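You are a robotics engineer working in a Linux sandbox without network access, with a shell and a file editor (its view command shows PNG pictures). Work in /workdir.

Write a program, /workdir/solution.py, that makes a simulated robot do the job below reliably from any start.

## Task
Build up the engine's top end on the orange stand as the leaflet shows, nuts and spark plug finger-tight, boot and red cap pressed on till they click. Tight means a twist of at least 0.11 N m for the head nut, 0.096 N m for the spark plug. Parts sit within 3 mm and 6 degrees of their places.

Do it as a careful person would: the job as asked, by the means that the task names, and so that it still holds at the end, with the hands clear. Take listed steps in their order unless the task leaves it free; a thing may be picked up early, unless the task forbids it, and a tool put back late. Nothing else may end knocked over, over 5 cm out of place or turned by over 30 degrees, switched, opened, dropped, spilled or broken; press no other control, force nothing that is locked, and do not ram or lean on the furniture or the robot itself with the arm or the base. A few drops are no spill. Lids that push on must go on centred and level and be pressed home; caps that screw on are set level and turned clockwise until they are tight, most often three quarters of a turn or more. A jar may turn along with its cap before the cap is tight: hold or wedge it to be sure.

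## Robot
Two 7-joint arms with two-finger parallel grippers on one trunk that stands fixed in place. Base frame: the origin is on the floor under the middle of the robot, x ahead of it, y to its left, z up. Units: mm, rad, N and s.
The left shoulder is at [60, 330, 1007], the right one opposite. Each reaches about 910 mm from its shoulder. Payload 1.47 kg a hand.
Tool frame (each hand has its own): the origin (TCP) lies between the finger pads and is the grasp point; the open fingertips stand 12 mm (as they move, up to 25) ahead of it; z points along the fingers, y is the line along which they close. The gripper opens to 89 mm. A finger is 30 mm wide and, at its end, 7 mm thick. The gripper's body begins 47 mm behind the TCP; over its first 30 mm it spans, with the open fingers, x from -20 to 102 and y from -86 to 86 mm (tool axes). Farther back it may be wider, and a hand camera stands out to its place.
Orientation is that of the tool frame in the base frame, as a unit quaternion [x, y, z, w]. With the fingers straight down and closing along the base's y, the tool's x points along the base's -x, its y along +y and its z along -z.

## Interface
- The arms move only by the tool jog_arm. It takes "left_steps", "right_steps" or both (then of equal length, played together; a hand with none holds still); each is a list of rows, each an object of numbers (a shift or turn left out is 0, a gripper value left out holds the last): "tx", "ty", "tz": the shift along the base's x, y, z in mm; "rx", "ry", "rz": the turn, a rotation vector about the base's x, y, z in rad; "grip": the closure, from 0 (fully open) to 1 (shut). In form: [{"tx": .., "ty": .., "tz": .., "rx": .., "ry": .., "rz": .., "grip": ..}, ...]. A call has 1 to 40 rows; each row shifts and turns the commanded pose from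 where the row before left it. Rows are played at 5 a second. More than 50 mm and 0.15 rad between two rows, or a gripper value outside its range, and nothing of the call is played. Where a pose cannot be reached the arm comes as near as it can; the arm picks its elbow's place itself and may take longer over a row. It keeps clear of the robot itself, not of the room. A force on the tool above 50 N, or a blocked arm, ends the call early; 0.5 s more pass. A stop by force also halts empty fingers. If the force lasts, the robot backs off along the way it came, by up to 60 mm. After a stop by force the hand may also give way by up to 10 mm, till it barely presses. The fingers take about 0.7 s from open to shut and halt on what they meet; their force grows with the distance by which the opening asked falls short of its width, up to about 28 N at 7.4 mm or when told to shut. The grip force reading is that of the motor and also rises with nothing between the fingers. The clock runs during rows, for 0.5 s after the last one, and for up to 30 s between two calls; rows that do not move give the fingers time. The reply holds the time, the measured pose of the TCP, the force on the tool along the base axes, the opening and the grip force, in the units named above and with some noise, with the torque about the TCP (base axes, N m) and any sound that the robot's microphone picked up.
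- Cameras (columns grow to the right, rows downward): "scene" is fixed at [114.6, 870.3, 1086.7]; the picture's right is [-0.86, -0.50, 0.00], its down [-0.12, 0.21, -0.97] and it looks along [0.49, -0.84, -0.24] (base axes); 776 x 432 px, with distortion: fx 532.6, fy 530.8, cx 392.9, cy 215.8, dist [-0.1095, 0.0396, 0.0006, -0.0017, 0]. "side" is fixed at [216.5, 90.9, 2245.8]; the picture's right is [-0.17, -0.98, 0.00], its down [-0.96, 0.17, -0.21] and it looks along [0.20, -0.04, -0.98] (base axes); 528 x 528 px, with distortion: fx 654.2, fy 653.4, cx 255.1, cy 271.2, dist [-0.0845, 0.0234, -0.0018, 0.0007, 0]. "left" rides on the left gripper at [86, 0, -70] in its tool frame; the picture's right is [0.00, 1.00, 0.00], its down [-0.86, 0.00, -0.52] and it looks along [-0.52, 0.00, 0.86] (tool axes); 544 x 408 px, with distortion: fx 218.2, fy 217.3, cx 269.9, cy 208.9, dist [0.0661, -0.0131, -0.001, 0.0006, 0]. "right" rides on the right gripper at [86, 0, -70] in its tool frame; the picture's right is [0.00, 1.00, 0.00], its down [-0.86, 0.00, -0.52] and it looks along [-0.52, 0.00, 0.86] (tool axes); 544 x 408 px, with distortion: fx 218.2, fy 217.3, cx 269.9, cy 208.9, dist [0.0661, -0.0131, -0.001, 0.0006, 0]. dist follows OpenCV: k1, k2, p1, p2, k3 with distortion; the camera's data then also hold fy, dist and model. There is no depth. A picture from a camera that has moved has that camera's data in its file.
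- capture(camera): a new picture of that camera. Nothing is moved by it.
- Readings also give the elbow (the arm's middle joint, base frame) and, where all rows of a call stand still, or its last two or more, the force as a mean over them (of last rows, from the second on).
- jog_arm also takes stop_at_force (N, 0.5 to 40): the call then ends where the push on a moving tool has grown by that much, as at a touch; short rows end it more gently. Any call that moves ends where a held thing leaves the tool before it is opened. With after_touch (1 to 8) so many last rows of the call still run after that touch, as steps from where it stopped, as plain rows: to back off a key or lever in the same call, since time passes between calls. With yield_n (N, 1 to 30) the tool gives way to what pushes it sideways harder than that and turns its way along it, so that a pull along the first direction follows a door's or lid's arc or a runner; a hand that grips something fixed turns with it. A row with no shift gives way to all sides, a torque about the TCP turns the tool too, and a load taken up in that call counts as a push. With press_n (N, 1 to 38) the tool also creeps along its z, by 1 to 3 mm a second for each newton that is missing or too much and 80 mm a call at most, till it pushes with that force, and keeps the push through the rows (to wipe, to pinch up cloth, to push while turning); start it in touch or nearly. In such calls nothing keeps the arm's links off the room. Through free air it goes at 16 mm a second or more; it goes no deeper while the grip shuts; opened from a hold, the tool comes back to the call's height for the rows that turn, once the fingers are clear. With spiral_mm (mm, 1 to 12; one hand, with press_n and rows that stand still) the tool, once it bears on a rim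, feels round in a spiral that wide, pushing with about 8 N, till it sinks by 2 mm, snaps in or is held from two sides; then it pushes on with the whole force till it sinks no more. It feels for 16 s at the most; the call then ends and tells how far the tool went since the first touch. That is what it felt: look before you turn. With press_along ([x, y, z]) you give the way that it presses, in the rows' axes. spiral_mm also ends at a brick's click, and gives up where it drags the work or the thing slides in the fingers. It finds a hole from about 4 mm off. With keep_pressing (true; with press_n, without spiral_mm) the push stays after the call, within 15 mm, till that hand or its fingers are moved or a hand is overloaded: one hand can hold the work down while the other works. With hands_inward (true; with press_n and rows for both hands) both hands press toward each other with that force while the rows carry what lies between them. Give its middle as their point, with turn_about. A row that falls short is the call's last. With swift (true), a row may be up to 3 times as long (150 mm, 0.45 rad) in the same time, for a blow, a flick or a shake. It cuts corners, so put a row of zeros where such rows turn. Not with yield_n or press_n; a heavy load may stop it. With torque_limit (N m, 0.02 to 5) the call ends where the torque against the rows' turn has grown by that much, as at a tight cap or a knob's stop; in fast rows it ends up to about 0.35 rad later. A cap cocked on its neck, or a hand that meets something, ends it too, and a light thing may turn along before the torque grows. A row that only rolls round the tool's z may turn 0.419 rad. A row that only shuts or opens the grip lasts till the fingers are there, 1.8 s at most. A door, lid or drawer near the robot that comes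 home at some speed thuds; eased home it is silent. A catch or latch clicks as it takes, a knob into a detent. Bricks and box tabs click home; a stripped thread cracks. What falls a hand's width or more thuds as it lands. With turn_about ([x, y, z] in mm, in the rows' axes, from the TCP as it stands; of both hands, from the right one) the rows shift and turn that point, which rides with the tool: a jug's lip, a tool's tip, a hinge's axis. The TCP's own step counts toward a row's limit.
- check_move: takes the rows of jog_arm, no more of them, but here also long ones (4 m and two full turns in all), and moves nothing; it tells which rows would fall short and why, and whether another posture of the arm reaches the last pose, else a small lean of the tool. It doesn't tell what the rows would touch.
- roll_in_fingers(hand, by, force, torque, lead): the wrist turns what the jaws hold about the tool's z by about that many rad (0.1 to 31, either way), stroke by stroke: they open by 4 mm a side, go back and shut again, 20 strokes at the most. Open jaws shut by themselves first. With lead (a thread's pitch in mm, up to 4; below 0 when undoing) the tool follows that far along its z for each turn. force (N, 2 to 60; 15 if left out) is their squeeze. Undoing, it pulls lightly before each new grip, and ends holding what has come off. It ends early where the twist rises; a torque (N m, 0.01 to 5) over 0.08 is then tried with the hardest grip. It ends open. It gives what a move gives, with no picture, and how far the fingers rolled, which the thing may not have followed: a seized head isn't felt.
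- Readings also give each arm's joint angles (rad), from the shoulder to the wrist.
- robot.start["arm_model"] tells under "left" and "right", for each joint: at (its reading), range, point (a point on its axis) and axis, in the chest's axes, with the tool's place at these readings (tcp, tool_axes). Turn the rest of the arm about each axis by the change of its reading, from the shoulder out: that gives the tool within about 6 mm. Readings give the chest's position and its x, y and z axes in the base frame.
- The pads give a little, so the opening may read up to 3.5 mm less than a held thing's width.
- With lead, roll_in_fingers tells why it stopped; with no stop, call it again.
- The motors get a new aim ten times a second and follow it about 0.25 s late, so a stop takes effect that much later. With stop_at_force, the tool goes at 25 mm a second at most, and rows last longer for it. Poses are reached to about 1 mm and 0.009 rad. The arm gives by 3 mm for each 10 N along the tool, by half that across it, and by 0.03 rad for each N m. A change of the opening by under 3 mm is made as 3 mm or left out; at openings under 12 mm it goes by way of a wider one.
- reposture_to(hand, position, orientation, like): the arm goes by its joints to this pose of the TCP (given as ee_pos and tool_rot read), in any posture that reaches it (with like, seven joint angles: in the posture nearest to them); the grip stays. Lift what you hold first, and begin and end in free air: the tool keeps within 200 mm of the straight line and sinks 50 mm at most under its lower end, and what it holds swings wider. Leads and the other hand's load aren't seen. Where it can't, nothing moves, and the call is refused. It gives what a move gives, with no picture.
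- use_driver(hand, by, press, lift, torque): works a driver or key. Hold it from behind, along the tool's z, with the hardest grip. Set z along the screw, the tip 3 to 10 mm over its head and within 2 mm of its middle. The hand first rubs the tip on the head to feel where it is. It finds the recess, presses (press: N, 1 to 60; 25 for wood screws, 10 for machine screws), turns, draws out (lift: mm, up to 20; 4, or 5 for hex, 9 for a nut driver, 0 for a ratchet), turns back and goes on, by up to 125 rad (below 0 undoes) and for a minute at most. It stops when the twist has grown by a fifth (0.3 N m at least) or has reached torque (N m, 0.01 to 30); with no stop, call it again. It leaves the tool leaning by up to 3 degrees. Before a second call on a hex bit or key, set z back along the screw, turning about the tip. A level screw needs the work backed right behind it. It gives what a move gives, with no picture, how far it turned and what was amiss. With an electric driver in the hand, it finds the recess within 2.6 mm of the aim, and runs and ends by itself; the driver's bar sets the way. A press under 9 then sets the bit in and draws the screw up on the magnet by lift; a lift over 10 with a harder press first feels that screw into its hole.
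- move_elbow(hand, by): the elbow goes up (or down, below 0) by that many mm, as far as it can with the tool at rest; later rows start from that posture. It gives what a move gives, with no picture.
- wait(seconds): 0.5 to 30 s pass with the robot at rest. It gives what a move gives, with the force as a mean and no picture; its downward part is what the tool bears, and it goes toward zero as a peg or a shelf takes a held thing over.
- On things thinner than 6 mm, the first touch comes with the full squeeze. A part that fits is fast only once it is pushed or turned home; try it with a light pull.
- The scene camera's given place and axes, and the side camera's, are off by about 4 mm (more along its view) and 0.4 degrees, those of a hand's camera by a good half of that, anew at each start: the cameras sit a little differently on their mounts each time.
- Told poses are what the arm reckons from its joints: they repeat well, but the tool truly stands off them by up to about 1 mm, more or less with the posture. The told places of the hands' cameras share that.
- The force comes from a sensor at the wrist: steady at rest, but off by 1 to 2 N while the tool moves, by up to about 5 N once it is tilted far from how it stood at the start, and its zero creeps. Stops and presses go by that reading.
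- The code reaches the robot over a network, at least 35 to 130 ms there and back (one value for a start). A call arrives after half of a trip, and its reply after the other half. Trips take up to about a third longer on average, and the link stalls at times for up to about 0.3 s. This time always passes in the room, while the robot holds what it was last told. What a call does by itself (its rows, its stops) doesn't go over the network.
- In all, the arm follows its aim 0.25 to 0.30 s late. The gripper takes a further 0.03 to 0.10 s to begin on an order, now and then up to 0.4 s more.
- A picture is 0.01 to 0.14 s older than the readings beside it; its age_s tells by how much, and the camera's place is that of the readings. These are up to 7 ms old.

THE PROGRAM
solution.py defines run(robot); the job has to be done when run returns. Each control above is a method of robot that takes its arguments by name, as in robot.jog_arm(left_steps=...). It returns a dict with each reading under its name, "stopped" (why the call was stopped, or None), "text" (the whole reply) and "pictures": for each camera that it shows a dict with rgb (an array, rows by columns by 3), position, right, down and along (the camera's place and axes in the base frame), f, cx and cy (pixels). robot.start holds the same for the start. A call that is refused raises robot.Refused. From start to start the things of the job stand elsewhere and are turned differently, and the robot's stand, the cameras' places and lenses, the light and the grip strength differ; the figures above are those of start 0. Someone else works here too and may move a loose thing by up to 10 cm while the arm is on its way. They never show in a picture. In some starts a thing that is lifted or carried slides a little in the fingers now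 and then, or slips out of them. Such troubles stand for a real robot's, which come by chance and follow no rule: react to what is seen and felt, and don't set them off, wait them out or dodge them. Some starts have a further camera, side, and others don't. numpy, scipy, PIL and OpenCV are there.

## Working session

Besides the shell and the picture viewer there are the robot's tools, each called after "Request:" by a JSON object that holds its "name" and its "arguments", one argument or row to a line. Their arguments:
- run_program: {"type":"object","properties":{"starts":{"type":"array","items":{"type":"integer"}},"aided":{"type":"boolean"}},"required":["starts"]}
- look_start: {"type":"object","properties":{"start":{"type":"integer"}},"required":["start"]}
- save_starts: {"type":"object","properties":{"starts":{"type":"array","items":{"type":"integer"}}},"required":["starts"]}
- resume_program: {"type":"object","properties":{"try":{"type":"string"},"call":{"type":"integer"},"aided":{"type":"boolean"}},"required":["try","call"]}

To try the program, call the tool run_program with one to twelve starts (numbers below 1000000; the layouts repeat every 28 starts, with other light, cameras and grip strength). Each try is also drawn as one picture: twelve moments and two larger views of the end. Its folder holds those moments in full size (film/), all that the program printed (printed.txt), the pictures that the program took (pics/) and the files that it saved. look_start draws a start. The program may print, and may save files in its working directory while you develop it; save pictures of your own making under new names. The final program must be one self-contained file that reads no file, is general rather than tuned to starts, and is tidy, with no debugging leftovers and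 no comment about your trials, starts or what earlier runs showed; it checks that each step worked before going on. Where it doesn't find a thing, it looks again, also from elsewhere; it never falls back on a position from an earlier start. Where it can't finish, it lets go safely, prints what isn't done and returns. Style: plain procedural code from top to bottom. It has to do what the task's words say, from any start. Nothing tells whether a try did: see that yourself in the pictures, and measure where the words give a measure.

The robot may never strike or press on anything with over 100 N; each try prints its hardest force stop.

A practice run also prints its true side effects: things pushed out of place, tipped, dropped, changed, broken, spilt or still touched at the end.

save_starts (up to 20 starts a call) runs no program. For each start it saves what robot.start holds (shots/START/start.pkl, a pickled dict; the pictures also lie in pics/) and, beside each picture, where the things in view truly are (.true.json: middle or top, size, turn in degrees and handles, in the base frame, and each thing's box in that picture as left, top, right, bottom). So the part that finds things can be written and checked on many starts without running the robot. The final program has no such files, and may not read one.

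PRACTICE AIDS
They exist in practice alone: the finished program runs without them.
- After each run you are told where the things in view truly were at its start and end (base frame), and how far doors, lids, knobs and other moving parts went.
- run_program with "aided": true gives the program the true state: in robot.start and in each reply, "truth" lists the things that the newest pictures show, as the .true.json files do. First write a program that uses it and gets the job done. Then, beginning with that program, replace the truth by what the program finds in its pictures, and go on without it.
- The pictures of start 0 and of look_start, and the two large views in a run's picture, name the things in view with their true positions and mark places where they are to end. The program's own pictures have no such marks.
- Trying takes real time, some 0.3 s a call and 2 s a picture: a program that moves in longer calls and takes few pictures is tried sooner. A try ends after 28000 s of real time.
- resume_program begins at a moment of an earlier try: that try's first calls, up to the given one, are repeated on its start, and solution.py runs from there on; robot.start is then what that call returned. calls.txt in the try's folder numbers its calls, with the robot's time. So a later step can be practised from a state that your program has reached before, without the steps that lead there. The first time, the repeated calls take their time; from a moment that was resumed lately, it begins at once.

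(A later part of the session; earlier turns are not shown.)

```bash
cd /workdir; cat src/e_space.py src/f_plan.py
```

```text
# ---------------------------------------------------------------- free space and reach

MARGINS = {"tight": 1, "easy": 3, "wide": 7}  # by how much things are widened in the height maps


def surface(solids, spacing):
    """Points all over these solids, their corners and edges first."""
    corners, edges, faces = [body["corners"] for body in solids], [], []
    for triangle in np.vstack([points[ConvexHull(points).simplices] for points in corners]):
        count = int(np.ptp(triangle, axis=0).max() / spacing) + 1
        weights = np.array([(i, j, count - i - j) for i in range(count + 1) for j in range(count + 1 - i)]) / count
        edges.append(weights[weights.min(1) == 0] @ triangle)
        faces.append(weights[weights.min(1) > 0] @ triangle)
    points = np.vstack(corners + edges + faces)
    return points[np.unique(np.floor(points / spacing), axis=0, return_index=True)[1]].astype(np.float32)


@functools.lru_cache(None)
def hand_points(opening, closed):
    """Points on the fingertips, and on the rest of the hand, in the tool's frame."""
    solids = finger_solids(opening, closed)
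    return surface(solids[:2] + solids[3:5], 3), surface(solids[2::3] + HAND_SOLIDS, 10)


def everything(world, but=None):
    things = world["boards"] + world["clutter"] + world["parts"] + [world["engine"]]
    return [item for item in things if item and item is not but]


def free_space(world, things):
    """Height maps of these things on the bench, 1 mm a cell."""
    low = world["low"]
    heights = np.full((world["high"] - low).astype(int), world["bench"], np.float32)
    for item in things:
        for body in item["model"]["solids"]:
            corners = carry(item["pose"], body["corners"])
            mask = np.zeros(heights.shape, np.uint8)
            hull = cv2.convexHull(np.rint(corners[:, :2] - low)[:, ::-1].astype(np.int32))
            y, x, width, height = cv2.boundingRect(cv2.fillConvexPoly(mask, hull, 1))
            cells = np.argwhere(mask[x:x + height, y:y + width]) + [x, y]
            planes = body["planes"] @ np.linalg.inv(item["pose"])
            planes = planes[planes[:, 2] > 0.15]
            tops = -(((cells + low) @ planes[:, :2].T + planes[:, 3]) / planes[:, 2])
            heights[tuple(cells.T)] = np.maximum(heights[tuple(cells.T)], tops.min(1, initial=corners[:, 2].max()))
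    space = {name: cv2.dilate(heights, cv2.getStructuringElement(cv2.MORPH_ELLIPSE, (2 * by + 1, 2 * by + 1)))
             for name, by in MARGINS.items()}
    return dict(space, low=low)


def gaps(space, margin, poses, points):
    """For each pose, the least height of the points over a height map."""
    heights, result = space[margin], []
    for start in range(0, len(poses), 500):
        some = poses[start:start + 500].astype(np.float32)
        x, y, z = np.moveaxis(some[:, :3, :3] @ points.T + some[:, :3, 3:], 1, 0)
        rows = np.clip(x + float(0.5 - space["low"][0]), 0, heights.shape[0] - 1).astype(np.int32)
        columns = np.clip(y + float(0.5 - space["low"][1]), 0, heights.shape[1] - 1).astype(np.int32)
        result.append((z - heights.ravel()[rows * heights.shape[1] + columns]).min(1))
    return np.concatenate(result)


def headroom(space, poses, opening, closed):
    """How far the hand could sink from each pose: at most, and with room to spare round the fingers."""
    tips, rest = hand_points(opening, closed)
    body = gaps(space, "wide", poses, rest) - 3
    return [np.minimum(gaps(space, margin, poses, tips) - 1.2, body) for margin in ("tight", "easy")]


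def spare_reach(shoulder, poses):
    """How much farther the arm could stretch at these poses of its tool."""
    arm = poses[..., :3, 3] - 247 * poses[..., :3, 2] - shoulder
    along = (arm * poses[..., :3, 2]).sum(-1)
    across = np.sqrt(np.maximum((arm * arm).sum(-1) - along ** 2, 0))
    return 649 - np.hypot(across - 76, along)


def twist(shoulder, poses):
    """How far the tool is rolled from having its camera on the side away from the shoulder."""
    x, z = poses[..., :3, 0], poses[..., :3, 2]
    level = x + x[..., 2:] / (1.001 - z[..., 2:]) * (z - UP)
    return wrapped(bearing(level) - bearing(poses[..., :3, 3] - shoulder))


def strain(shoulder, poses, rise=0.0):
    """A cost for how awkward these poses, and the same ones raised, are for the arm; infinite if it can't."""
    raised = poses.copy()
    raised[..., 2, 3] += rise
    spare = np.minimum(spare_reach(shoulder, poses), spare_reach(shoulder, raised))
    rolled = np.abs(twist(shoulder, poses))
    aside = np.linalg.norm(np.cross(poses[..., :3, 2], unit((poses[..., :3, 3] - shoulder) * LEVEL)) * UP, axis=-1)
    cost = np.maximum(25 - spare, 0) / 25 + np.maximum(rolled - 110, 0) / 30 + np.maximum(300 - 649 + spare, 0) / 50
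    return np.where((spare > 6) & (rolled < 158), cost + aside ** 2, np.inf)


def swing(pose):
    """The rotation vector by which the tool leans from straight down."""
    return unit(np.cross(-UP, pose[:3, 2])) * np.arccos(np.clip(-pose[2, 2], -1, 1))


def route(space, shoulder, start, goal, points, pull):
    """Poses from over the start to over the goal that keep the points clear of the bench's things.

    The way bends toward the shoulder by pull, and the tool never rolls through the wrist's dead side.
    """
    ends = np.array([start, goal])
    swings, twists = np.array([swing(start), swing(goal)]), twist(shoulder, ends)
    turning = np.degrees(np.linalg.norm(swings[1] - swings[0])) + abs(twists[1] - twists[0])
    share = np.linspace(0, 1, int(max(np.linalg.norm(goal[:3, 3] - start[:3, 3]) / 12, turning / 2.5, pull / 5)) + 2)
    weights = np.c_[1 - share, share]
    places = weights @ ends[:, :3, 3]
    places += pull * np.sin(np.pi * share)[:, None] * unit((shoulder - places) * LEVEL)
    rolls = turn("z", (weights @ twists + bearing(places - shoulder))[:, None])
    poses = np.array([frame(place, Rotation.from_rotvec(lean).as_matrix() @ roll @ DOWN)
                      for place, lean, roll in zip(places, weights @ swings, rolls)])
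    length = np.linalg.norm((goal - start)[:2, 3]) + 2 * turning + pull
    for _ in range(2):
        clear = poses[:, 2, 3] - gaps(space, "wide", poses, points) + min(4 + length / 5, 25)
        poses[:, 2, 3] = np.maximum(poses[:, 2, 3], maximum_filter1d(clear, 9))
        inward = unit((shoulder - poses[:, :3, 3]) * LEVEL)
        poses[:, :3, 3] += inward * np.maximum(4 - spare_reach(shoulder, poses), 0)[:, None]
    return poses

# ---------------------------------------------------------------- planning grasps

ANY_WAY = tuple(range(0, 180, 15))
SYMMETRY = {"barrel": 360, "head": 180, "base gasket": 90, "head gasket": 90}  # the other parts are round


def grip_kind(site, width, half, turns=ANY_WAY, depth=7.0, slide=12, lean=37.5, enough=1.0, keep_off=(), cost=0.0):
    """A way to hold a part.

    The pads close along the y axis of the site (a pose in the part's frame, which may be turned about the
    part's axis) on faces that reach half = (x, z) from it. The fingertips may reach depth past the site and
    slide aside from it. They should cover enough of those faces, and none of the points to keep off.
    """
    faces = np.array(list(itertools.product(np.linspace(-half[0], half[0], 7), [0], np.linspace(-half[1], half[1], 7))))
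    return {"site": site, "width": width, "faces": faces, "turns": turns, "depth": depth, "enough": enough,
            "slides": np.arange(-slide, slide + 1, 3), "leans": np.arange(-min(lean, 30), lean + 1, 7.5),
            "keep off": np.reshape(keep_off, (-1, 3)), "cost": cost}


def end_pinch(length):
    return grip_kind(frame(UP * length / 2, turn("x", 90)), length, (2, 2), (0,), 5.0, 6, 15, cost=2.0)


GASKET_GRIPS = [grip_kind(frame(UP * 0.7), 86.0, (27, 0), (0, 90), 11.0, 21, 30, 0.45),
                grip_kind(frame((0, 32.4, 0.7)), 21.2, (13, 0), (0, 90, 180, 270), 6.0, 0, 7.5, cost=1.0)]
GRIPS = {
    "cap": [grip_kind(frame(UP * 8), 31.0, (0, 6))],
    "dowel": [grip_kind(frame(UP * 8), 12.0, (0, 6)), end_pinch(16.0)],
    "base gasket": GASKET_GRIPS,
    "barrel": [grip_kind(frame((0, 29.6, 54)), 26.8, (11, 5), (0, 90, 180, 270), 9.5, 0, 15)],
    "head gasket": GASKET_GRIPS,
    "head": [grip_kind(frame(UP * 19.3), 78.4, (12, 3), (90,), 4.0, 12, 30, 0.6)],
    "washer": [grip_kind(frame(UP), 17.0, (1, 0.5), depth=6.0)],
    "nut": [grip_kind(frame(UP * 12), 15.0, (0, 10)), end_pinch(27.5)],
    "plug": [grip_kind(frame(UP * 40), 10.5, (0, 10), keep_off=[(x, 0, -12) for x in (-8, 0, 8)]),
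             grip_kind(frame(UP * 23), 17.5, (0, 4), cost=0.5)],
    "boot": [grip_kind(frame(UP * 26), 19.5, (0, 10), depth=8.5)],
}


def is_round(kind):
    return kind not in SYMMETRY


def levelled(item):
    """A part's pose; a round one that doesn't stand upright is rolled so that its y axis is level."""
    axis = item["pose"][:3, 2]
    if not is_round(item["kind"]) or abs(axis[2]) > 0.97:
        return item["pose"]
    y = unit(np.cross(UP, axis))
    return frame(item["pose"][:3, 3], np.c_[np.cross(y, axis), y, axis])


def insets(poses, points, width):
    """How far inside the pads' outline the points lie, for each pose of the tool."""
    local = (points - poses[:, None, :3, 3]) @ poses[:, :3, :3]
    return np.minimum(15 - np.abs(local[..., 0]), fingertip(width) - local[..., 2])


def grasps_at(space, site, up, grip):
    """The free grasps at one site of a part: poses of the tool, openings to come with, and costs."""
    width, poses, costs = grip["width"], [], []
    for across in (site[:3, 1], -site[:3, 1]):
        axes = np.c_[np.cross(across, up), across, up]
        for lean in grip["leans"]:
            rotation = axes @ turn("y", -lean) @ DOWN
            corner = 15 * abs(np.sin(np.radians(lean)))
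            for slide in grip["slides"]:
                tip = site[:3, 3] + axes @ (slide, 0, corner - grip["depth"])
                poses.append(frame(tip - fingertip(width) * rotation[:, 2], rotation))
                costs.append(grip["cost"] + max(lean, -1.5 * lean) / 30 + abs(slide) / 60 + 3 * abs(across[2]))
    poses, found = np.array(poses), []
    for play, extra in ((14, 0.0), (7, 0.7)):
        opening = min(width + play, OPEN)
        at_most, easily = headroom(space, poses, opening, width)
        for higher in (0, 2, 4):
            rise = np.maximum(-at_most, 0) + higher
            raised = poses.copy()
            raised[:, :3, 3] += np.outer(rise, up)
            covered = ramp(insets(raised, carry(site, grip["faces"]), width), 0, 3.5).mean(1) / grip["enough"]
            good = (covered > 0.4) & (insets(raised, carry(site, grip["keep off"]), width) < -1.5).all(1)
            cost = costs + 3 * np.maximum(1 - covered, 0) + extra + 1.0 * (easily + rise < -0.5)
            found += [(pose, opening, width, price) for pose, price in zip(raised[good], cost[good])]
        poses, costs = poses[at_most < -1], np.array(costs)[at_most < -1]
        if opening == OPEN or not len(poses):
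            break
    return found


def grasps(space, item, like=None):
    """The free grasps of a part; with like, only those that close much as that pose of the tool does."""
    found = []
    for grip in GRIPS[item["kind"]]:
        for angle in grip["turns"]:
            site = levelled(item) @ frame(rotation=turn("z", angle)) @ grip["site"]
            up = unit(UP - site[2, 1] * site[:3, 1]) if is_round(item["kind"]) else site[:3, 2]
            if abs(site[2, 1]) < 0.35 and (like is None or abs(site[:3, 1] @ like[:3, 1]) > 0.97):
                found += grasps_at(space, site, up, grip)
    return found


def alike(kind, pose, steps=15):
    """The poses in which a part fills the same place."""
    poses = [pose @ frame(rotation=turn("z", angle)) for angle in range(0, 360, SYMMETRY.get(kind, steps))]
    if kind == "dowel":
        poses += [other @ frame(UP * 16, DOWN) for other in poses]
    return np.array(poses)


def awkwardness(job, hand, poses, rise):
    """The arm's strain at these poses; infinite near a pose that it has failed to reach."""
    cost = strain(job["shoulders"][hand], poses, rise)
    for pose in job["banned"][hand]:
        near = np.linalg.norm((poses - pose)[:, :2, 3], axis=1) < 50
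        cost[near & (apart(poses[:, :3, :3], pose[:3, :3]) < 20)] = np.inf
    return cost


def best_release(job, space, hand, holds, widths, costs, goal):
    """Which hold to use and at which target, so that the hand is free and in reach there.

    A hold is the tool's pose in the part's frame. The goal has the targets (poses of the part), how far over
    them the part comes in, how far over them it may be let go, and the cost of each mm of that.
    Returns the whole cost, the hold's number, the tool's pose at the target and how far over it to let go.
    """
    poses = (goal["targets"] @ holds[:, None]).reshape(-1, 4, 4)
    index = np.arange(len(poses)) // len(goal["targets"])
    least = costs[index] + awkwardness(job, hand, poses, goal["entry"] + 10) + 9 * (poses[:, 2, 2] > 0.3)
    order, best = np.argsort(least), (9.0, None, None, None)
    for start in range(0, len(order), 600):
        some = order[start:start + 600]
        some = some[least[some] < best[0]]
        for width in set(widths[index[some]]):
            group = some[widths[index[some]] == width]
            at_most, easily = headroom(space, poses[group], min(width + 6, OPEN), width)
            drop = np.maximum(-at_most, 0)
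            cost = least[group] + np.minimum(goal["drop cost"] * drop, 4) + 0.7 * (easily + drop < -0.5)
            cost[drop > goal["drop"]] = np.inf
            if cost.min() < best[0]:
                best = (cost.min(), index[group][cost.argmin()], poses[group][cost.argmin()], drop[cost.argmin()])
        if not len(some):
            break
    return best


def best_plan(job, item, goal, hands=HANDS, like=None):
    """The easiest way for one hand to take a part and bring it to the goal, or None.

    With like, the tool is to take it turned much as in that pose.
    """
    space = free_space(job, everything(job, but=item))
    found, plans = grasps(space, item, like), []
    if not found:
        return None
    poses, openings, widths, costs = map(np.array, zip(*found))
    for hand in hands:
        turning = apart(poses[:, :3, :3], tool_pose(job, hand)[:3, :3])
        cost = costs + awkwardness(job, hand, poses, 50) + turning / 400
        some = np.flatnonzero(np.isfinite(cost) & (like is None or apart(poses[:, :3, :3], like[:3, :3]) < 18))
        holds = np.linalg.inv(levelled(item)) @ poses[some]
        whole, chosen, release, _ = best_release(job, space, hand, holds, widths[some], cost[some], goal)
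        if chosen is not None:
            plans.append({"cost": whole, "hand": hand, "item": item, "pose": poses[some[chosen]], "release": release,
                          "opening": openings[some[chosen]], "width": widths[some[chosen]]})
    return min(plans, key=lambda plan: plan["cost"], default=None)


def step(kind, spot, seat, entry, press, drop=0.5, drop_cost=0.0, tight=None):
    """A part's way onto the engine, with heights over the bench.

    It comes in at the entry and is pushed toward its seat with press. It may be let go up to drop over the seat.
    A screwed part then goes on down till it is tight.
    """
    return {"kind": kind, "seat": frame((*spot, seat)), "entry": entry - seat, "press": press,
            "drop": drop, "drop cost": drop_cost, "tight": frame((*spot, tight or seat))}


BARREL_TOP = DECK + GASKET + BARREL
HEAD_FOOT = BARREL_TOP + GASKET
STEPS = (
    [step("cap", NECK, 64.3, NECK_TOP, 25)]
    + [step("dowel", stud, DECK - 8, STUD_TOP, 5, 85, 0.01) for stud in STUDS[:2]]
    + [step("base gasket", (0, 0), DECK, STUD_TOP, 5, 75, 0.25), step("barrel", (0, 0), DECK + GASKET, STUD_TOP, 8)]
    + [step("dowel", stud, BARREL_TOP - 8, STUD_TOP, 5, 28, 0.03) for stud in STUDS[:2]]
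    + [step("head gasket", (0, 0), BARREL_TOP, STUD_TOP, 5, 22, 0.25), step("head", (0, 0), HEAD_FOOT, STUD_TOP, 8)]
    + [step("washer", stud, HEAD_FOOT + HEAD_PLATE, STUD_TOP, 0, 11.5, 0.15) for stud in STUDS]
    + [step("nut", stud, STUD_TOP - 4.5, STUD_TOP, 4, tight=HEAD_FOOT + HEAD_PLATE + 2) for stud in STUDS]
    + [step("plug", (0, 0), HEAD_FOOT + 20.2, HEAD_FOOT + HEAD, 4, tight=HEAD_FOOT + 14.7),
       step("boot", (0, 0), HEAD_FOOT + 45.7, HEAD_FOOT + 74.7, 25)]
)


def goal_of(job, task):
    return dict(task, targets=alike(task["kind"], job["engine"]["pose"] @ task["seat"]))


def with_part(whole, kind, pose):
    """A model with a part added at a pose in its frame."""
    def moved(body):
        return solid(carry(pose, body["corners"]))

    edges = [outline(moved(edge["body"]), edge["shade"]) if "body" in edge else
             {**edge, "from": carry(pose, edge["from"]), "to": carry(pose, edge["to"])}
             for edge in MODELS[kind]["edges"] if kind in SYMMETRY]
    return model(whole["solids"] + [moved(body) for body in MODELS[kind]["solids"]], whole["edges"] + edges)


def screwing_poses(engine):
    """The tool straight over each stud and rolled all round, as when it turns a nut."""
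    return np.array([engine @ frame((*stud, STUD_TOP + 26), turn("z", angle) @ DOWN)
                     for stud in STUDS for angle in range(0, 360, 20)])


def swept_plate(engine, shift):
    corners = carry(engine["pose"], oblong(-79, 79, -96, 66, 0))
    return np.vstack([corners, corners + shift])


def highest_within(space, corners):
    """The highest point of a height map inside the hull of these corners."""
    mask = np.zeros(space["tight"].shape, np.uint8)
    cv2.fillConvexPoly(mask, cv2.convexHull(np.rint(corners[:, :2] - space["low"])[:, ::-1].astype(np.int32)), 1)
    return space["tight"][mask > 0].max()


def best_slide(job):
    """The hand that is to turn the nuts, and the least slide of the stand that lets it reach every stud."""
    engine, options = job["engine"], []
    fixed = free_space(job, job["boards"] + job["clutter"])
    loose = free_space(job, job["parts"])
    for hand, shift in itertools.product(HANDS, itertools.product(range(-160, 1, 5), range(-30, 31, 5), [0])):
        poses = screwing_poses(shifted(engine["pose"], shift))
        lack = max(12 - spare_reach(job["shoulders"][hand], poses[::18]).min(), 0)
        options.append((np.linalg.norm(shift) + 20 * lack, hand, np.array(shift, float), poses))
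    best = (np.inf, HANDS[0], np.zeros(3))
    for cost, hand, shift, poses in sorted(options, key=lambda option: option[0]):
        if cost > best[0]:
            break
        way = swept_plate(engine, shift)
        if shift.any() and highest_within(fixed, way) > job["bench"] + 1:
            continue
        cost += 30 * (shift.any() and highest_within(loose, way) > job["bench"] + 1)
        cost += 200 * (gaps(fixed, "wide", poses, hand_points(27, 27)[1]).min() < 10)
        best = min(best, (cost, hand, shift), key=lambda option: option[0])
    return best[1:]


def resting(item):
    """How a part would rest flat at the origin, its far end or its x axis toward +x."""
    kind = item["kind"]
    return lying(kind, np.zeros(3), 0, 0) if kind in LYING_RADIUS and abs(item["pose"][2, 2]) < 0.8 else np.eye(4)


def goal_aside(job, item):
    """Free places on the boards where a part can be laid down, to be taken more easily from there."""
    space, places = free_space(job, everything(job, but=item)), []
    free = np.abs(space["wide"] - job["bench"] - BOARD) < 1
    room = cv2.distanceTransform(free.astype(np.uint8), cv2.DIST_L2, 5)
    size = np.abs(item["model"]["corners"] - item["model"]["middle"]).max()
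    for board, _ in itertools.product(job["boards"], range(2)):
        cells = np.argwhere(room > size + 8)
        offsets = cells + space["low"] - board["pose"][:2, 3]
        merit = np.minimum(room[tuple(cells.T)], size + 25) - 0.1 * offsets[:, 0] - 99 * (np.abs(offsets).max(1) > 150)
        if len(cells):
            best = cells[merit.argmax()]
            places.append(np.r_[best + space["low"], job["bench"] + BOARD])
            cv2.circle(room, best[::-1].tolist(), 50, 0, -1)
    rest = levelled(dict(item, pose=resting(item)))
    angles = range(-90, 91, 30) if rest[2, 2] < 0.8 else range(0, 360, 30)
    targets = [frame(place, turn("z", angle)) @ rest for place in places for angle in angles]
    return {"targets": np.reshape(targets, (-1, 4, 4)), "entry": 30, "drop": 4.0, "drop cost": 0.3}
```

```bash
cd /workdir; cat src/g_motion.py src/h_look.py
```

```text
# ---------------------------------------------------------------- moving the arms

def call(job, control, **arguments):
    """Uses one of the robot's controls and keeps its readings."""
    reply = getattr(job["robot"], control)(**arguments)
    job["now"].update(reply)
    return reply


def tool_pose(job, hand):
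    return frame(job["now"][hand + "_ee_pos"], Rotation.from_quat(job["now"][hand + "_tool_rot"]).as_matrix())


def opening_of(job, hand):
    return job["now"][hand + "_opening"]


def row(shift=(0, 0, 0), spin=(0, 0, 0)):
    return dict(zip(("tx", "ty", "tz", "rx", "ry", "rz"), map(float, np.r_[shift, spin])))


def closure(opening):
    return {"grip": float(np.clip(1 - opening / OPEN, 0, 1))}


def rows_along(poses, pace=1.0):
    """Even rows that lead through the poses; at pace 1 they are nearly as long as rows may be."""
    poses = np.array(poses)
    turns = Rotation.from_matrix(poses[:, :3, :3])
    effort = np.maximum(np.linalg.norm(np.diff(poses[:, :3, 3], axis=0), axis=1) / 45,
                        (turns[1:] * turns[:-1].inv()).magnitude() / 0.14)
    done = np.r_[0, np.cumsum(effort / pace + 1e-6)]
    marks = np.linspace(0, done[-1], int(np.ceil(done[-1])) + 1)
    places = np.array([np.interp(marks, done, poses[:, axis, 3]) for axis in range(3)]).T
    turns = Slerp(done, turns)(marks)
    return [row(*change) for change in zip(np.diff(places, axis=0), (turns[1:] * turns[:-1].inv()).as_rotvec())]


def play(job, hand, rows, **options):
    """Plays rows and tells why they were stopped, if they were. A load that left the fingers ends the try."""
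    for start in range(0, len(rows), 40):
        stopped = call(job, "jog_arm", **{hand + "_steps": rows[start:start + 40]}, **options)["stopped"]
        load = job["load"]
        if load and load["hand"] == hand and opening_of(job, hand) < load["asked"] + 2.5:
            job["load"] = None
            raise Missed(f"the {load['kind']} slipped out of the fingers")
        if stopped:
            return stopped
    return None


def move(job, hand, goal, pace=1.0, **options):
    return play(job, hand, rows_along([tool_pose(job, hand), goal], pace), **options)


def settle(job, hand, goal):
    """Goes straight to a near pose and corrects until it is there."""
    for _ in range(4):
        now = tool_pose(job, hand)
        if np.linalg.norm((goal - now)[:3, 3] * [1, 1, 0.4]) < 0.45 and apart(goal[:3, :3], now[:3, :3]) < 0.5:
            return
        move(job, hand, goal, 0.5)
    if np.linalg.norm((goal - tool_pose(job, hand))[:3, 3]) > 3:
        raise Missed("the arm fell short of its pose")


def feel_down(job, hand, by, force, way=UP):
    """Lowers the tool gently and tells whether it touched something."""
    count = max(int(np.ceil(by / 4)), 1)
    return bool(play(job, hand, [row(-way * by / count)] * count, stop_at_force=force))


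def moving_points(job, hand, opening):
    """Points on the hand, while its fingers go to an opening, and on its load."""
    narrow, wide = sorted(max(round(value), 4) for value in (opening, opening_of(job, hand)))
    points = list(hand_points(wide, narrow))
    if job["load"] and job["load"]["hand"] == hand:
        points.append(carry(job["load"]["pose"], surface(job["load"]["model"]["solids"], 8)))
    return np.vstack(points).astype(np.float32)


def clear_over(job, hand, pose, opening, by):
    """The pose, raised as far as it takes to be so much over all things, and drawn in to be in reach."""
    space, shoulder = free_space(job, everything(job)), job["shoulders"][hand]
    pose = shifted(pose, UP * max(by - gaps(space, "wide", pose[None], moving_points(job, hand, opening))[0], 0))
    return shifted(pose, unit((shoulder - pose[:3, 3]) * LEVEL) * max(5 - spare_reach(shoulder, pose), 0))


def falls_short(job, hand, poses):
    text = job["robot"].check_move(**{hand + "_steps": rows_along(poses, 3.0)[:40]})["text"]
    return "would fall short" in text


def go(job, hand, goal, opening=None):
    """Goes to a pose by a free way, with the fingers at an opening when it comes down. False if it can't."""
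    start, shoulder, space = tool_pose(job, hand), job["shoulders"][hand], free_space(job, everything(job))
    points = moving_points(job, hand, opening or opening_of(job, hand))
    ways = [(route(space, shoulder, start, goal, points, pull), pull) for pull in (0, 70, 140)]
    for way, _ in sorted(ways, key=lambda option: option[0][:, 2, 3].max() + option[1] / 2):
        if falls_short(job, hand, [start, *way, goal]):
            continue
        rows = rows_along([start, way[0]], 0.8) + [row()] + rows_along(way) + [row()] + rows_along([way[-1], goal], 0.6)
        if opening:
            rows[len(rows) // 3].update(closure(opening))
        if play(job, hand, rows):
            raise Missed("the arm was stopped on its way")
        return np.linalg.norm((goal - tool_pose(job, hand))[:3, 3]) < 8
    return False


def home(job, hand):
    """A pose in free air in front of a hand's shoulder."""
    shoulder = job["shoulders"][hand]
    return frame(shoulder + [330, np.sign(shoulder[1]) * 70, 20], DOWN)


def untangle(job, hand):
    """Brings an arm home by its joints, into the posture that it has at the start but with the wrist unrolled."""
    pose = tool_pose(job, hand)
    inward = unit((job["shoulders"][hand] - pose[:3, 3]) * LEVEL)
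    move(job, hand, clear_over(job, hand, shifted(pose, 20 * UP), opening_of(job, hand), 70), 0.6)
    go(job, hand, frame(home(job, hand)[:3, 3] - 100 * inward, pose[:3, :3]))
    like = list(job["robot"].start[hand + "_joint angles"][:6]) + [0.0]
    call(job, "reposture_to", hand=hand, position=home(job, hand)[:3, 3].tolist(), like=like,
         orientation=Rotation.from_matrix(DOWN).as_quat().tolist())


def travel(job, hand, goal, opening=None):
    """Goes to a pose, after the other hand has gone out of the way."""
    other = HANDS[hand == HANDS[0]]
    if np.linalg.norm((home(job, other) - tool_pose(job, other))[:3, 3]) > 40:
        park(job, other)
    if not go(job, hand, goal, opening):
        untangle(job, hand)
        if not go(job, hand, goal, opening):
            job["banned"][hand].append(goal)
            raise Missed("a pose is out of the arm's reach")


def park(job, hand):
    if not go(job, hand, home(job, hand)) or job["now"][hand + "_joint angles"][5] < 0.3:
        untangle(job, hand)

# ---------------------------------------------------------------- looking

def snapshot(job, hand):
    """A hand camera's picture, with the fingers as they stand in it."""
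    picture = call(job, "capture", camera=hand)["pictures"][hand]
    fingers = thing("fingers", tool_pose(job, hand), model(finger_solids(max(opening_of(job, hand), 4))))
    return {"hand": hand, "picture": picture, "own": [fingers]}


def view_of(job, shot):
    camera = job["cameras"][shot["hand"]]
    return make_view(shot["picture"], told_eye(shot["picture"]) @ camera["fix"], camera["cast"], shot["own"])


def look(job, hand):
    return view_of(job, snapshot(job, hand))


def look_down(job, hand, place):
    """A picture straight down from a place of the camera, or from as near to it as is free."""
    rotation = turn("z", bearing(place - job["shoulders"][hand]) / 2) @ turn("y", -31) @ DOWN
    pose = frame(place - rotation @ (86, 0, -70), rotation)
    travel(job, hand, clear_over(job, hand, pose, OPEN, 30), OPEN)
    return snapshot(job, hand)


def calibrate(job, hand, shots):
    """Learns how a hand's camera truly sits and what cast it has, from pictures with open fingers."""
    pictures = [shot["picture"] for shot in shots]
    told = np.linalg.inv(shots[0]["own"][0]["pose"]) @ told_eye(pictures[0])
    job["cameras"][hand] = {"fix": np.linalg.inv(told) @ true_mount(pictures, told, 88.8),
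                            "cast": np.median([colour_cast(picture["rgb"]) for picture in pictures], axis=0)}


def find_stand(job):
    """Finds the engine on its stand, and with it the bench's height, from high up."""
    for hand, offset in (("left", (540, -240, 125)), ("right", (540, 240, 125)),
                         ("left", (470, 0, 150)), ("right", (470, 0, 150))):
        shot = look_down(job, hand, job["shoulders"][hand] + offset)
        job["cameras"].setdefault(hand, {"fix": np.eye(4), "cast": colour_cast(shot["picture"]["rgb"])})
        view = view_of(job, shot)
        low = np.round(view["eye"][:2, 3]) - (280, 400)
        for bench in job["bench"] + np.array([0, -20, 20, -40, 40]):
            pose, score = find_engine([view], bench, low, low + (680, 800))
            if score > 0.5:
                return frame(pose[:3, 3], turn("z", bearing(pose[:3, 0]))), shot
    raise Failed("the engine's stand can't be found")


def sight_engine(job, views, anchor=(0, 0, STUD_TOP), sure=0.3):
    """Brings the engine's pose up to date, so that it is truest at the anchor. False if it isn't seen there."""
    engine = job["engine"]
    others = neighbours(job["parts"], engine["pose"][:3, 3])
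    if job["load"]:
        others.append(dict(job["load"], pose=tool_pose(job, job["load"]["hand"]) @ job["load"]["pose"]))
    pose, score, _ = fit(engine["model"], engine["pose"], views, [4, 4, 0.3, 0.1, 0.1, 3], others)
    if score < sure:
        return False
    rotation = turn("z", bearing(pose[:3, 0]))
    engine["pose"] = frame(np.r_[(carry(pose, anchor) - rotation @ anchor)[:2], job["bench"]], rotation)
    return True


def sweep(job, offset=(0, 0, 0)):
    """Pictures of the whole work place, by each hand of its side."""
    shots = []
    for hand, side in (("left", 1), ("right", -1)):
        spots = [(15, 0, 300), (20, 170, 265), (20, 370, 265), (-190, 370, 265), (-190, 170, 265), (-170, 0, 300)]
        for spot in spots if hand == "left" else spots[1:-1]:
            shots.append(look_down(job, hand, job["centre"] + np.multiply(spot, (1, side, 1)) + offset))
    return shots


def lacking(job, kind):
    """How many parts of a kind are still to be fitted but haven't been found."""
    return sum(task["kind"] == kind for task in job["to do"]) - sum(item["kind"] == kind for item in job["parts"])


def find_parts(job, views):
    """Finds anew all the parts that are still to be fitted."""
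    job["parts"] = []
    for kind in WANTED:
        wanted = lacking(job, kind)
        for item in detect(job, kind, views, job["parts"] + [job["engine"]], wanted + 3) if wanted else []:
            mistaken = any(other["kind"] == kind and np.linalg.norm(middle_of(other) - middle_of(item)) < 10
                           for other in job["mistakes"])
            if lacking(job, kind) and not mistaken:
                job["parts"].append(dict(item, views=views_of(views, middle_of(item), 3)))


def search(job, views=()):
    """Looks over the work place, from other places each time, until every part that is needed is found."""
    views = list(views)
    for offset in ((60, 60, 40), (-50, -70, 60), (0, 110, 90)):
        if views and not any(lacking(job, kind) for kind in WANTED):
            return
        views += [view_of(job, shot) for shot in sweep(job, offset)]
        find_parts(job, views)


def survey(job):
    """Finds the engine, the boards, the parts and what else is on the bench."""
    pose, overview = find_stand(job)
    job.update(engine=thing("engine", pose), centre=pose[:3, 3], bench=pose[2, 3],
               low=np.round(pose[:2, 3]) - (400, 620), high=np.round(pose[:2, 3]) + (360, 620))
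    shots = sweep(job)
    for hand in HANDS:
        calibrate(job, hand, [shot for shot in shots if shot["hand"] == hand])
    views = [view_of(job, shot) for shot in shots + [overview]]
    pose = fit(MODELS["engine"], pose, views, [4, 4, 4, 0.05, 0.05, 3])[0]
    job.update(engine=thing("engine", frame(pose[:3, 3], turn("z", bearing(pose[:3, 0])))), bench=pose[2, 3])
    job["boards"] = find_boards(views, job["engine"], job["low"], job["high"])
    find_parts(job, views)
    job["clutter"] = find_clutter(job, views, job["parts"] + [job["engine"]])
    search(job, views)


def other_poses(job, item):
    """How else a part could lie where it was seen, with how far off each guess may be and how likely it is."""
    kind, pose, place = item["kind"], item["pose"], middle_of(item)
    free, flat = [3, 3, 3, 10, 10, 10], [3, 3, 0.05, 0.1, 0.1, 10]
    options = [(pose, free, 0.0)]
    if kind == "barrel":
        options += [(pose @ frame(rotation=turn("z", angle)), free, -0.01) for angle in (90, 180, 270)]
    if kind in SYMMETRY:
        return options
    floors = {ground(job, place + 8 * heading(way)) for way in range(0, 360, 45)}
    if abs(pose[2, 2]) > 0.8 or kind not in LYING_RADIUS:
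        return options + [(standing(place, z + 8 * (kind == "washer" and pose[2, 3] > z + 4)), flat, 0.04) for z in floors]
    options.append((pose @ frame(2 * item["model"]["middle"], DOWN), free, 0.0))
    return options + [(lying(kind, place, z, bearing(pose[:3, 2]) + turned), flat, 0.04)
                      for z in floors for turned in (0, 180)]


def look_again(job, hand, item):
    """Brings a part's pose up to date with a near picture. Ends the try if the part isn't there any more."""
    view, shape = look(job, hand), item["model"]
    known = [other for other in job["parts"] + [job["engine"]] if other is not item]
    near, level = neighbours(known, middle_of(item)), [4, 4, 0.05, 0.1, 0.1, 8]
    score = fit(shape, item["pose"], [view], level, near)[1]
    if score < 0.5:
        fresh = detect(job, item["kind"], [view], known, 1)
        if fresh and fresh[0]["score"] > score + 0.12:
            moved = np.linalg.norm(middle_of(fresh[0]) - middle_of(item)) > 6
            item.update(fresh[0], views=[] if moved else item["views"])
            near = neighbours(known, middle_of(item))
        elif score < LEAST_SCORE:
            job["parts"] = [other for other in job["parts"] if other is not item]
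            job["mistakes"].append(item)
            raise Missed(f"the {item['kind']} isn't where it was seen")
    item["views"] = item["views"][:2] + item["views"][2:][-1:] + [view]
    fits = [(fit(shape, guess, item["views"], spread, near, (4, 3, 2, 2)), bonus)
            for guess, spread, bonus in other_poses(job, item)]
    pose = max(fits, key=lambda result: result[0][1] + result[1])[0][0]
    item["pose"], item["score"], _ = fit(shape, pose, [view], level, near, (4, 3, 2, 2))


def sight_load(job, view):
    """Corrects how the load sits in the fingers, where the view clearly shows that it has shifted."""
    load = job["load"]
    to_tool = np.linalg.inv(tool_pose(job, load["hand"]))
    view = dict(view, eye=to_tool @ view["eye"], own=[dict(view["own"][0], pose=np.eye(4))])
    before = fit(load["model"], load["pose"], [view], [0.3, 0.3, 0.3, 0.3, 0.3, 0.3], spans=(2, 2))[1]
    pose, score, _ = fit(load["model"], load["pose"], [view], [3, 0.3, 3, 1, 8, 1], spans=(9, 6, 4, 3, 2, 2))
    if score > before + 0.1 or (load["kind"] in SYMMETRY and score > max(before - 0.02, 0.4)):
        load["pose"] = pose


def seen_at(job, kind, seat, views):
    """The part that the views show at or near a seat, or None."""
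    others = [job["engine"]] + neighbours(job["parts"], seat[:3, 3])
    fits = [fit(MODELS[kind], shifted(seat, UP * higher), views, [1, 1, 3, 3, 3, 2], others, (4, 3, 2, 2))
            for higher in (0, 8)]
    pose, score, in_sight = max(fits, key=lambda result: result[1])
    return dict(thing(kind, pose, score=score), views=list(views)) if score > LEAST_SCORE and in_sight > 0.1 else None
```

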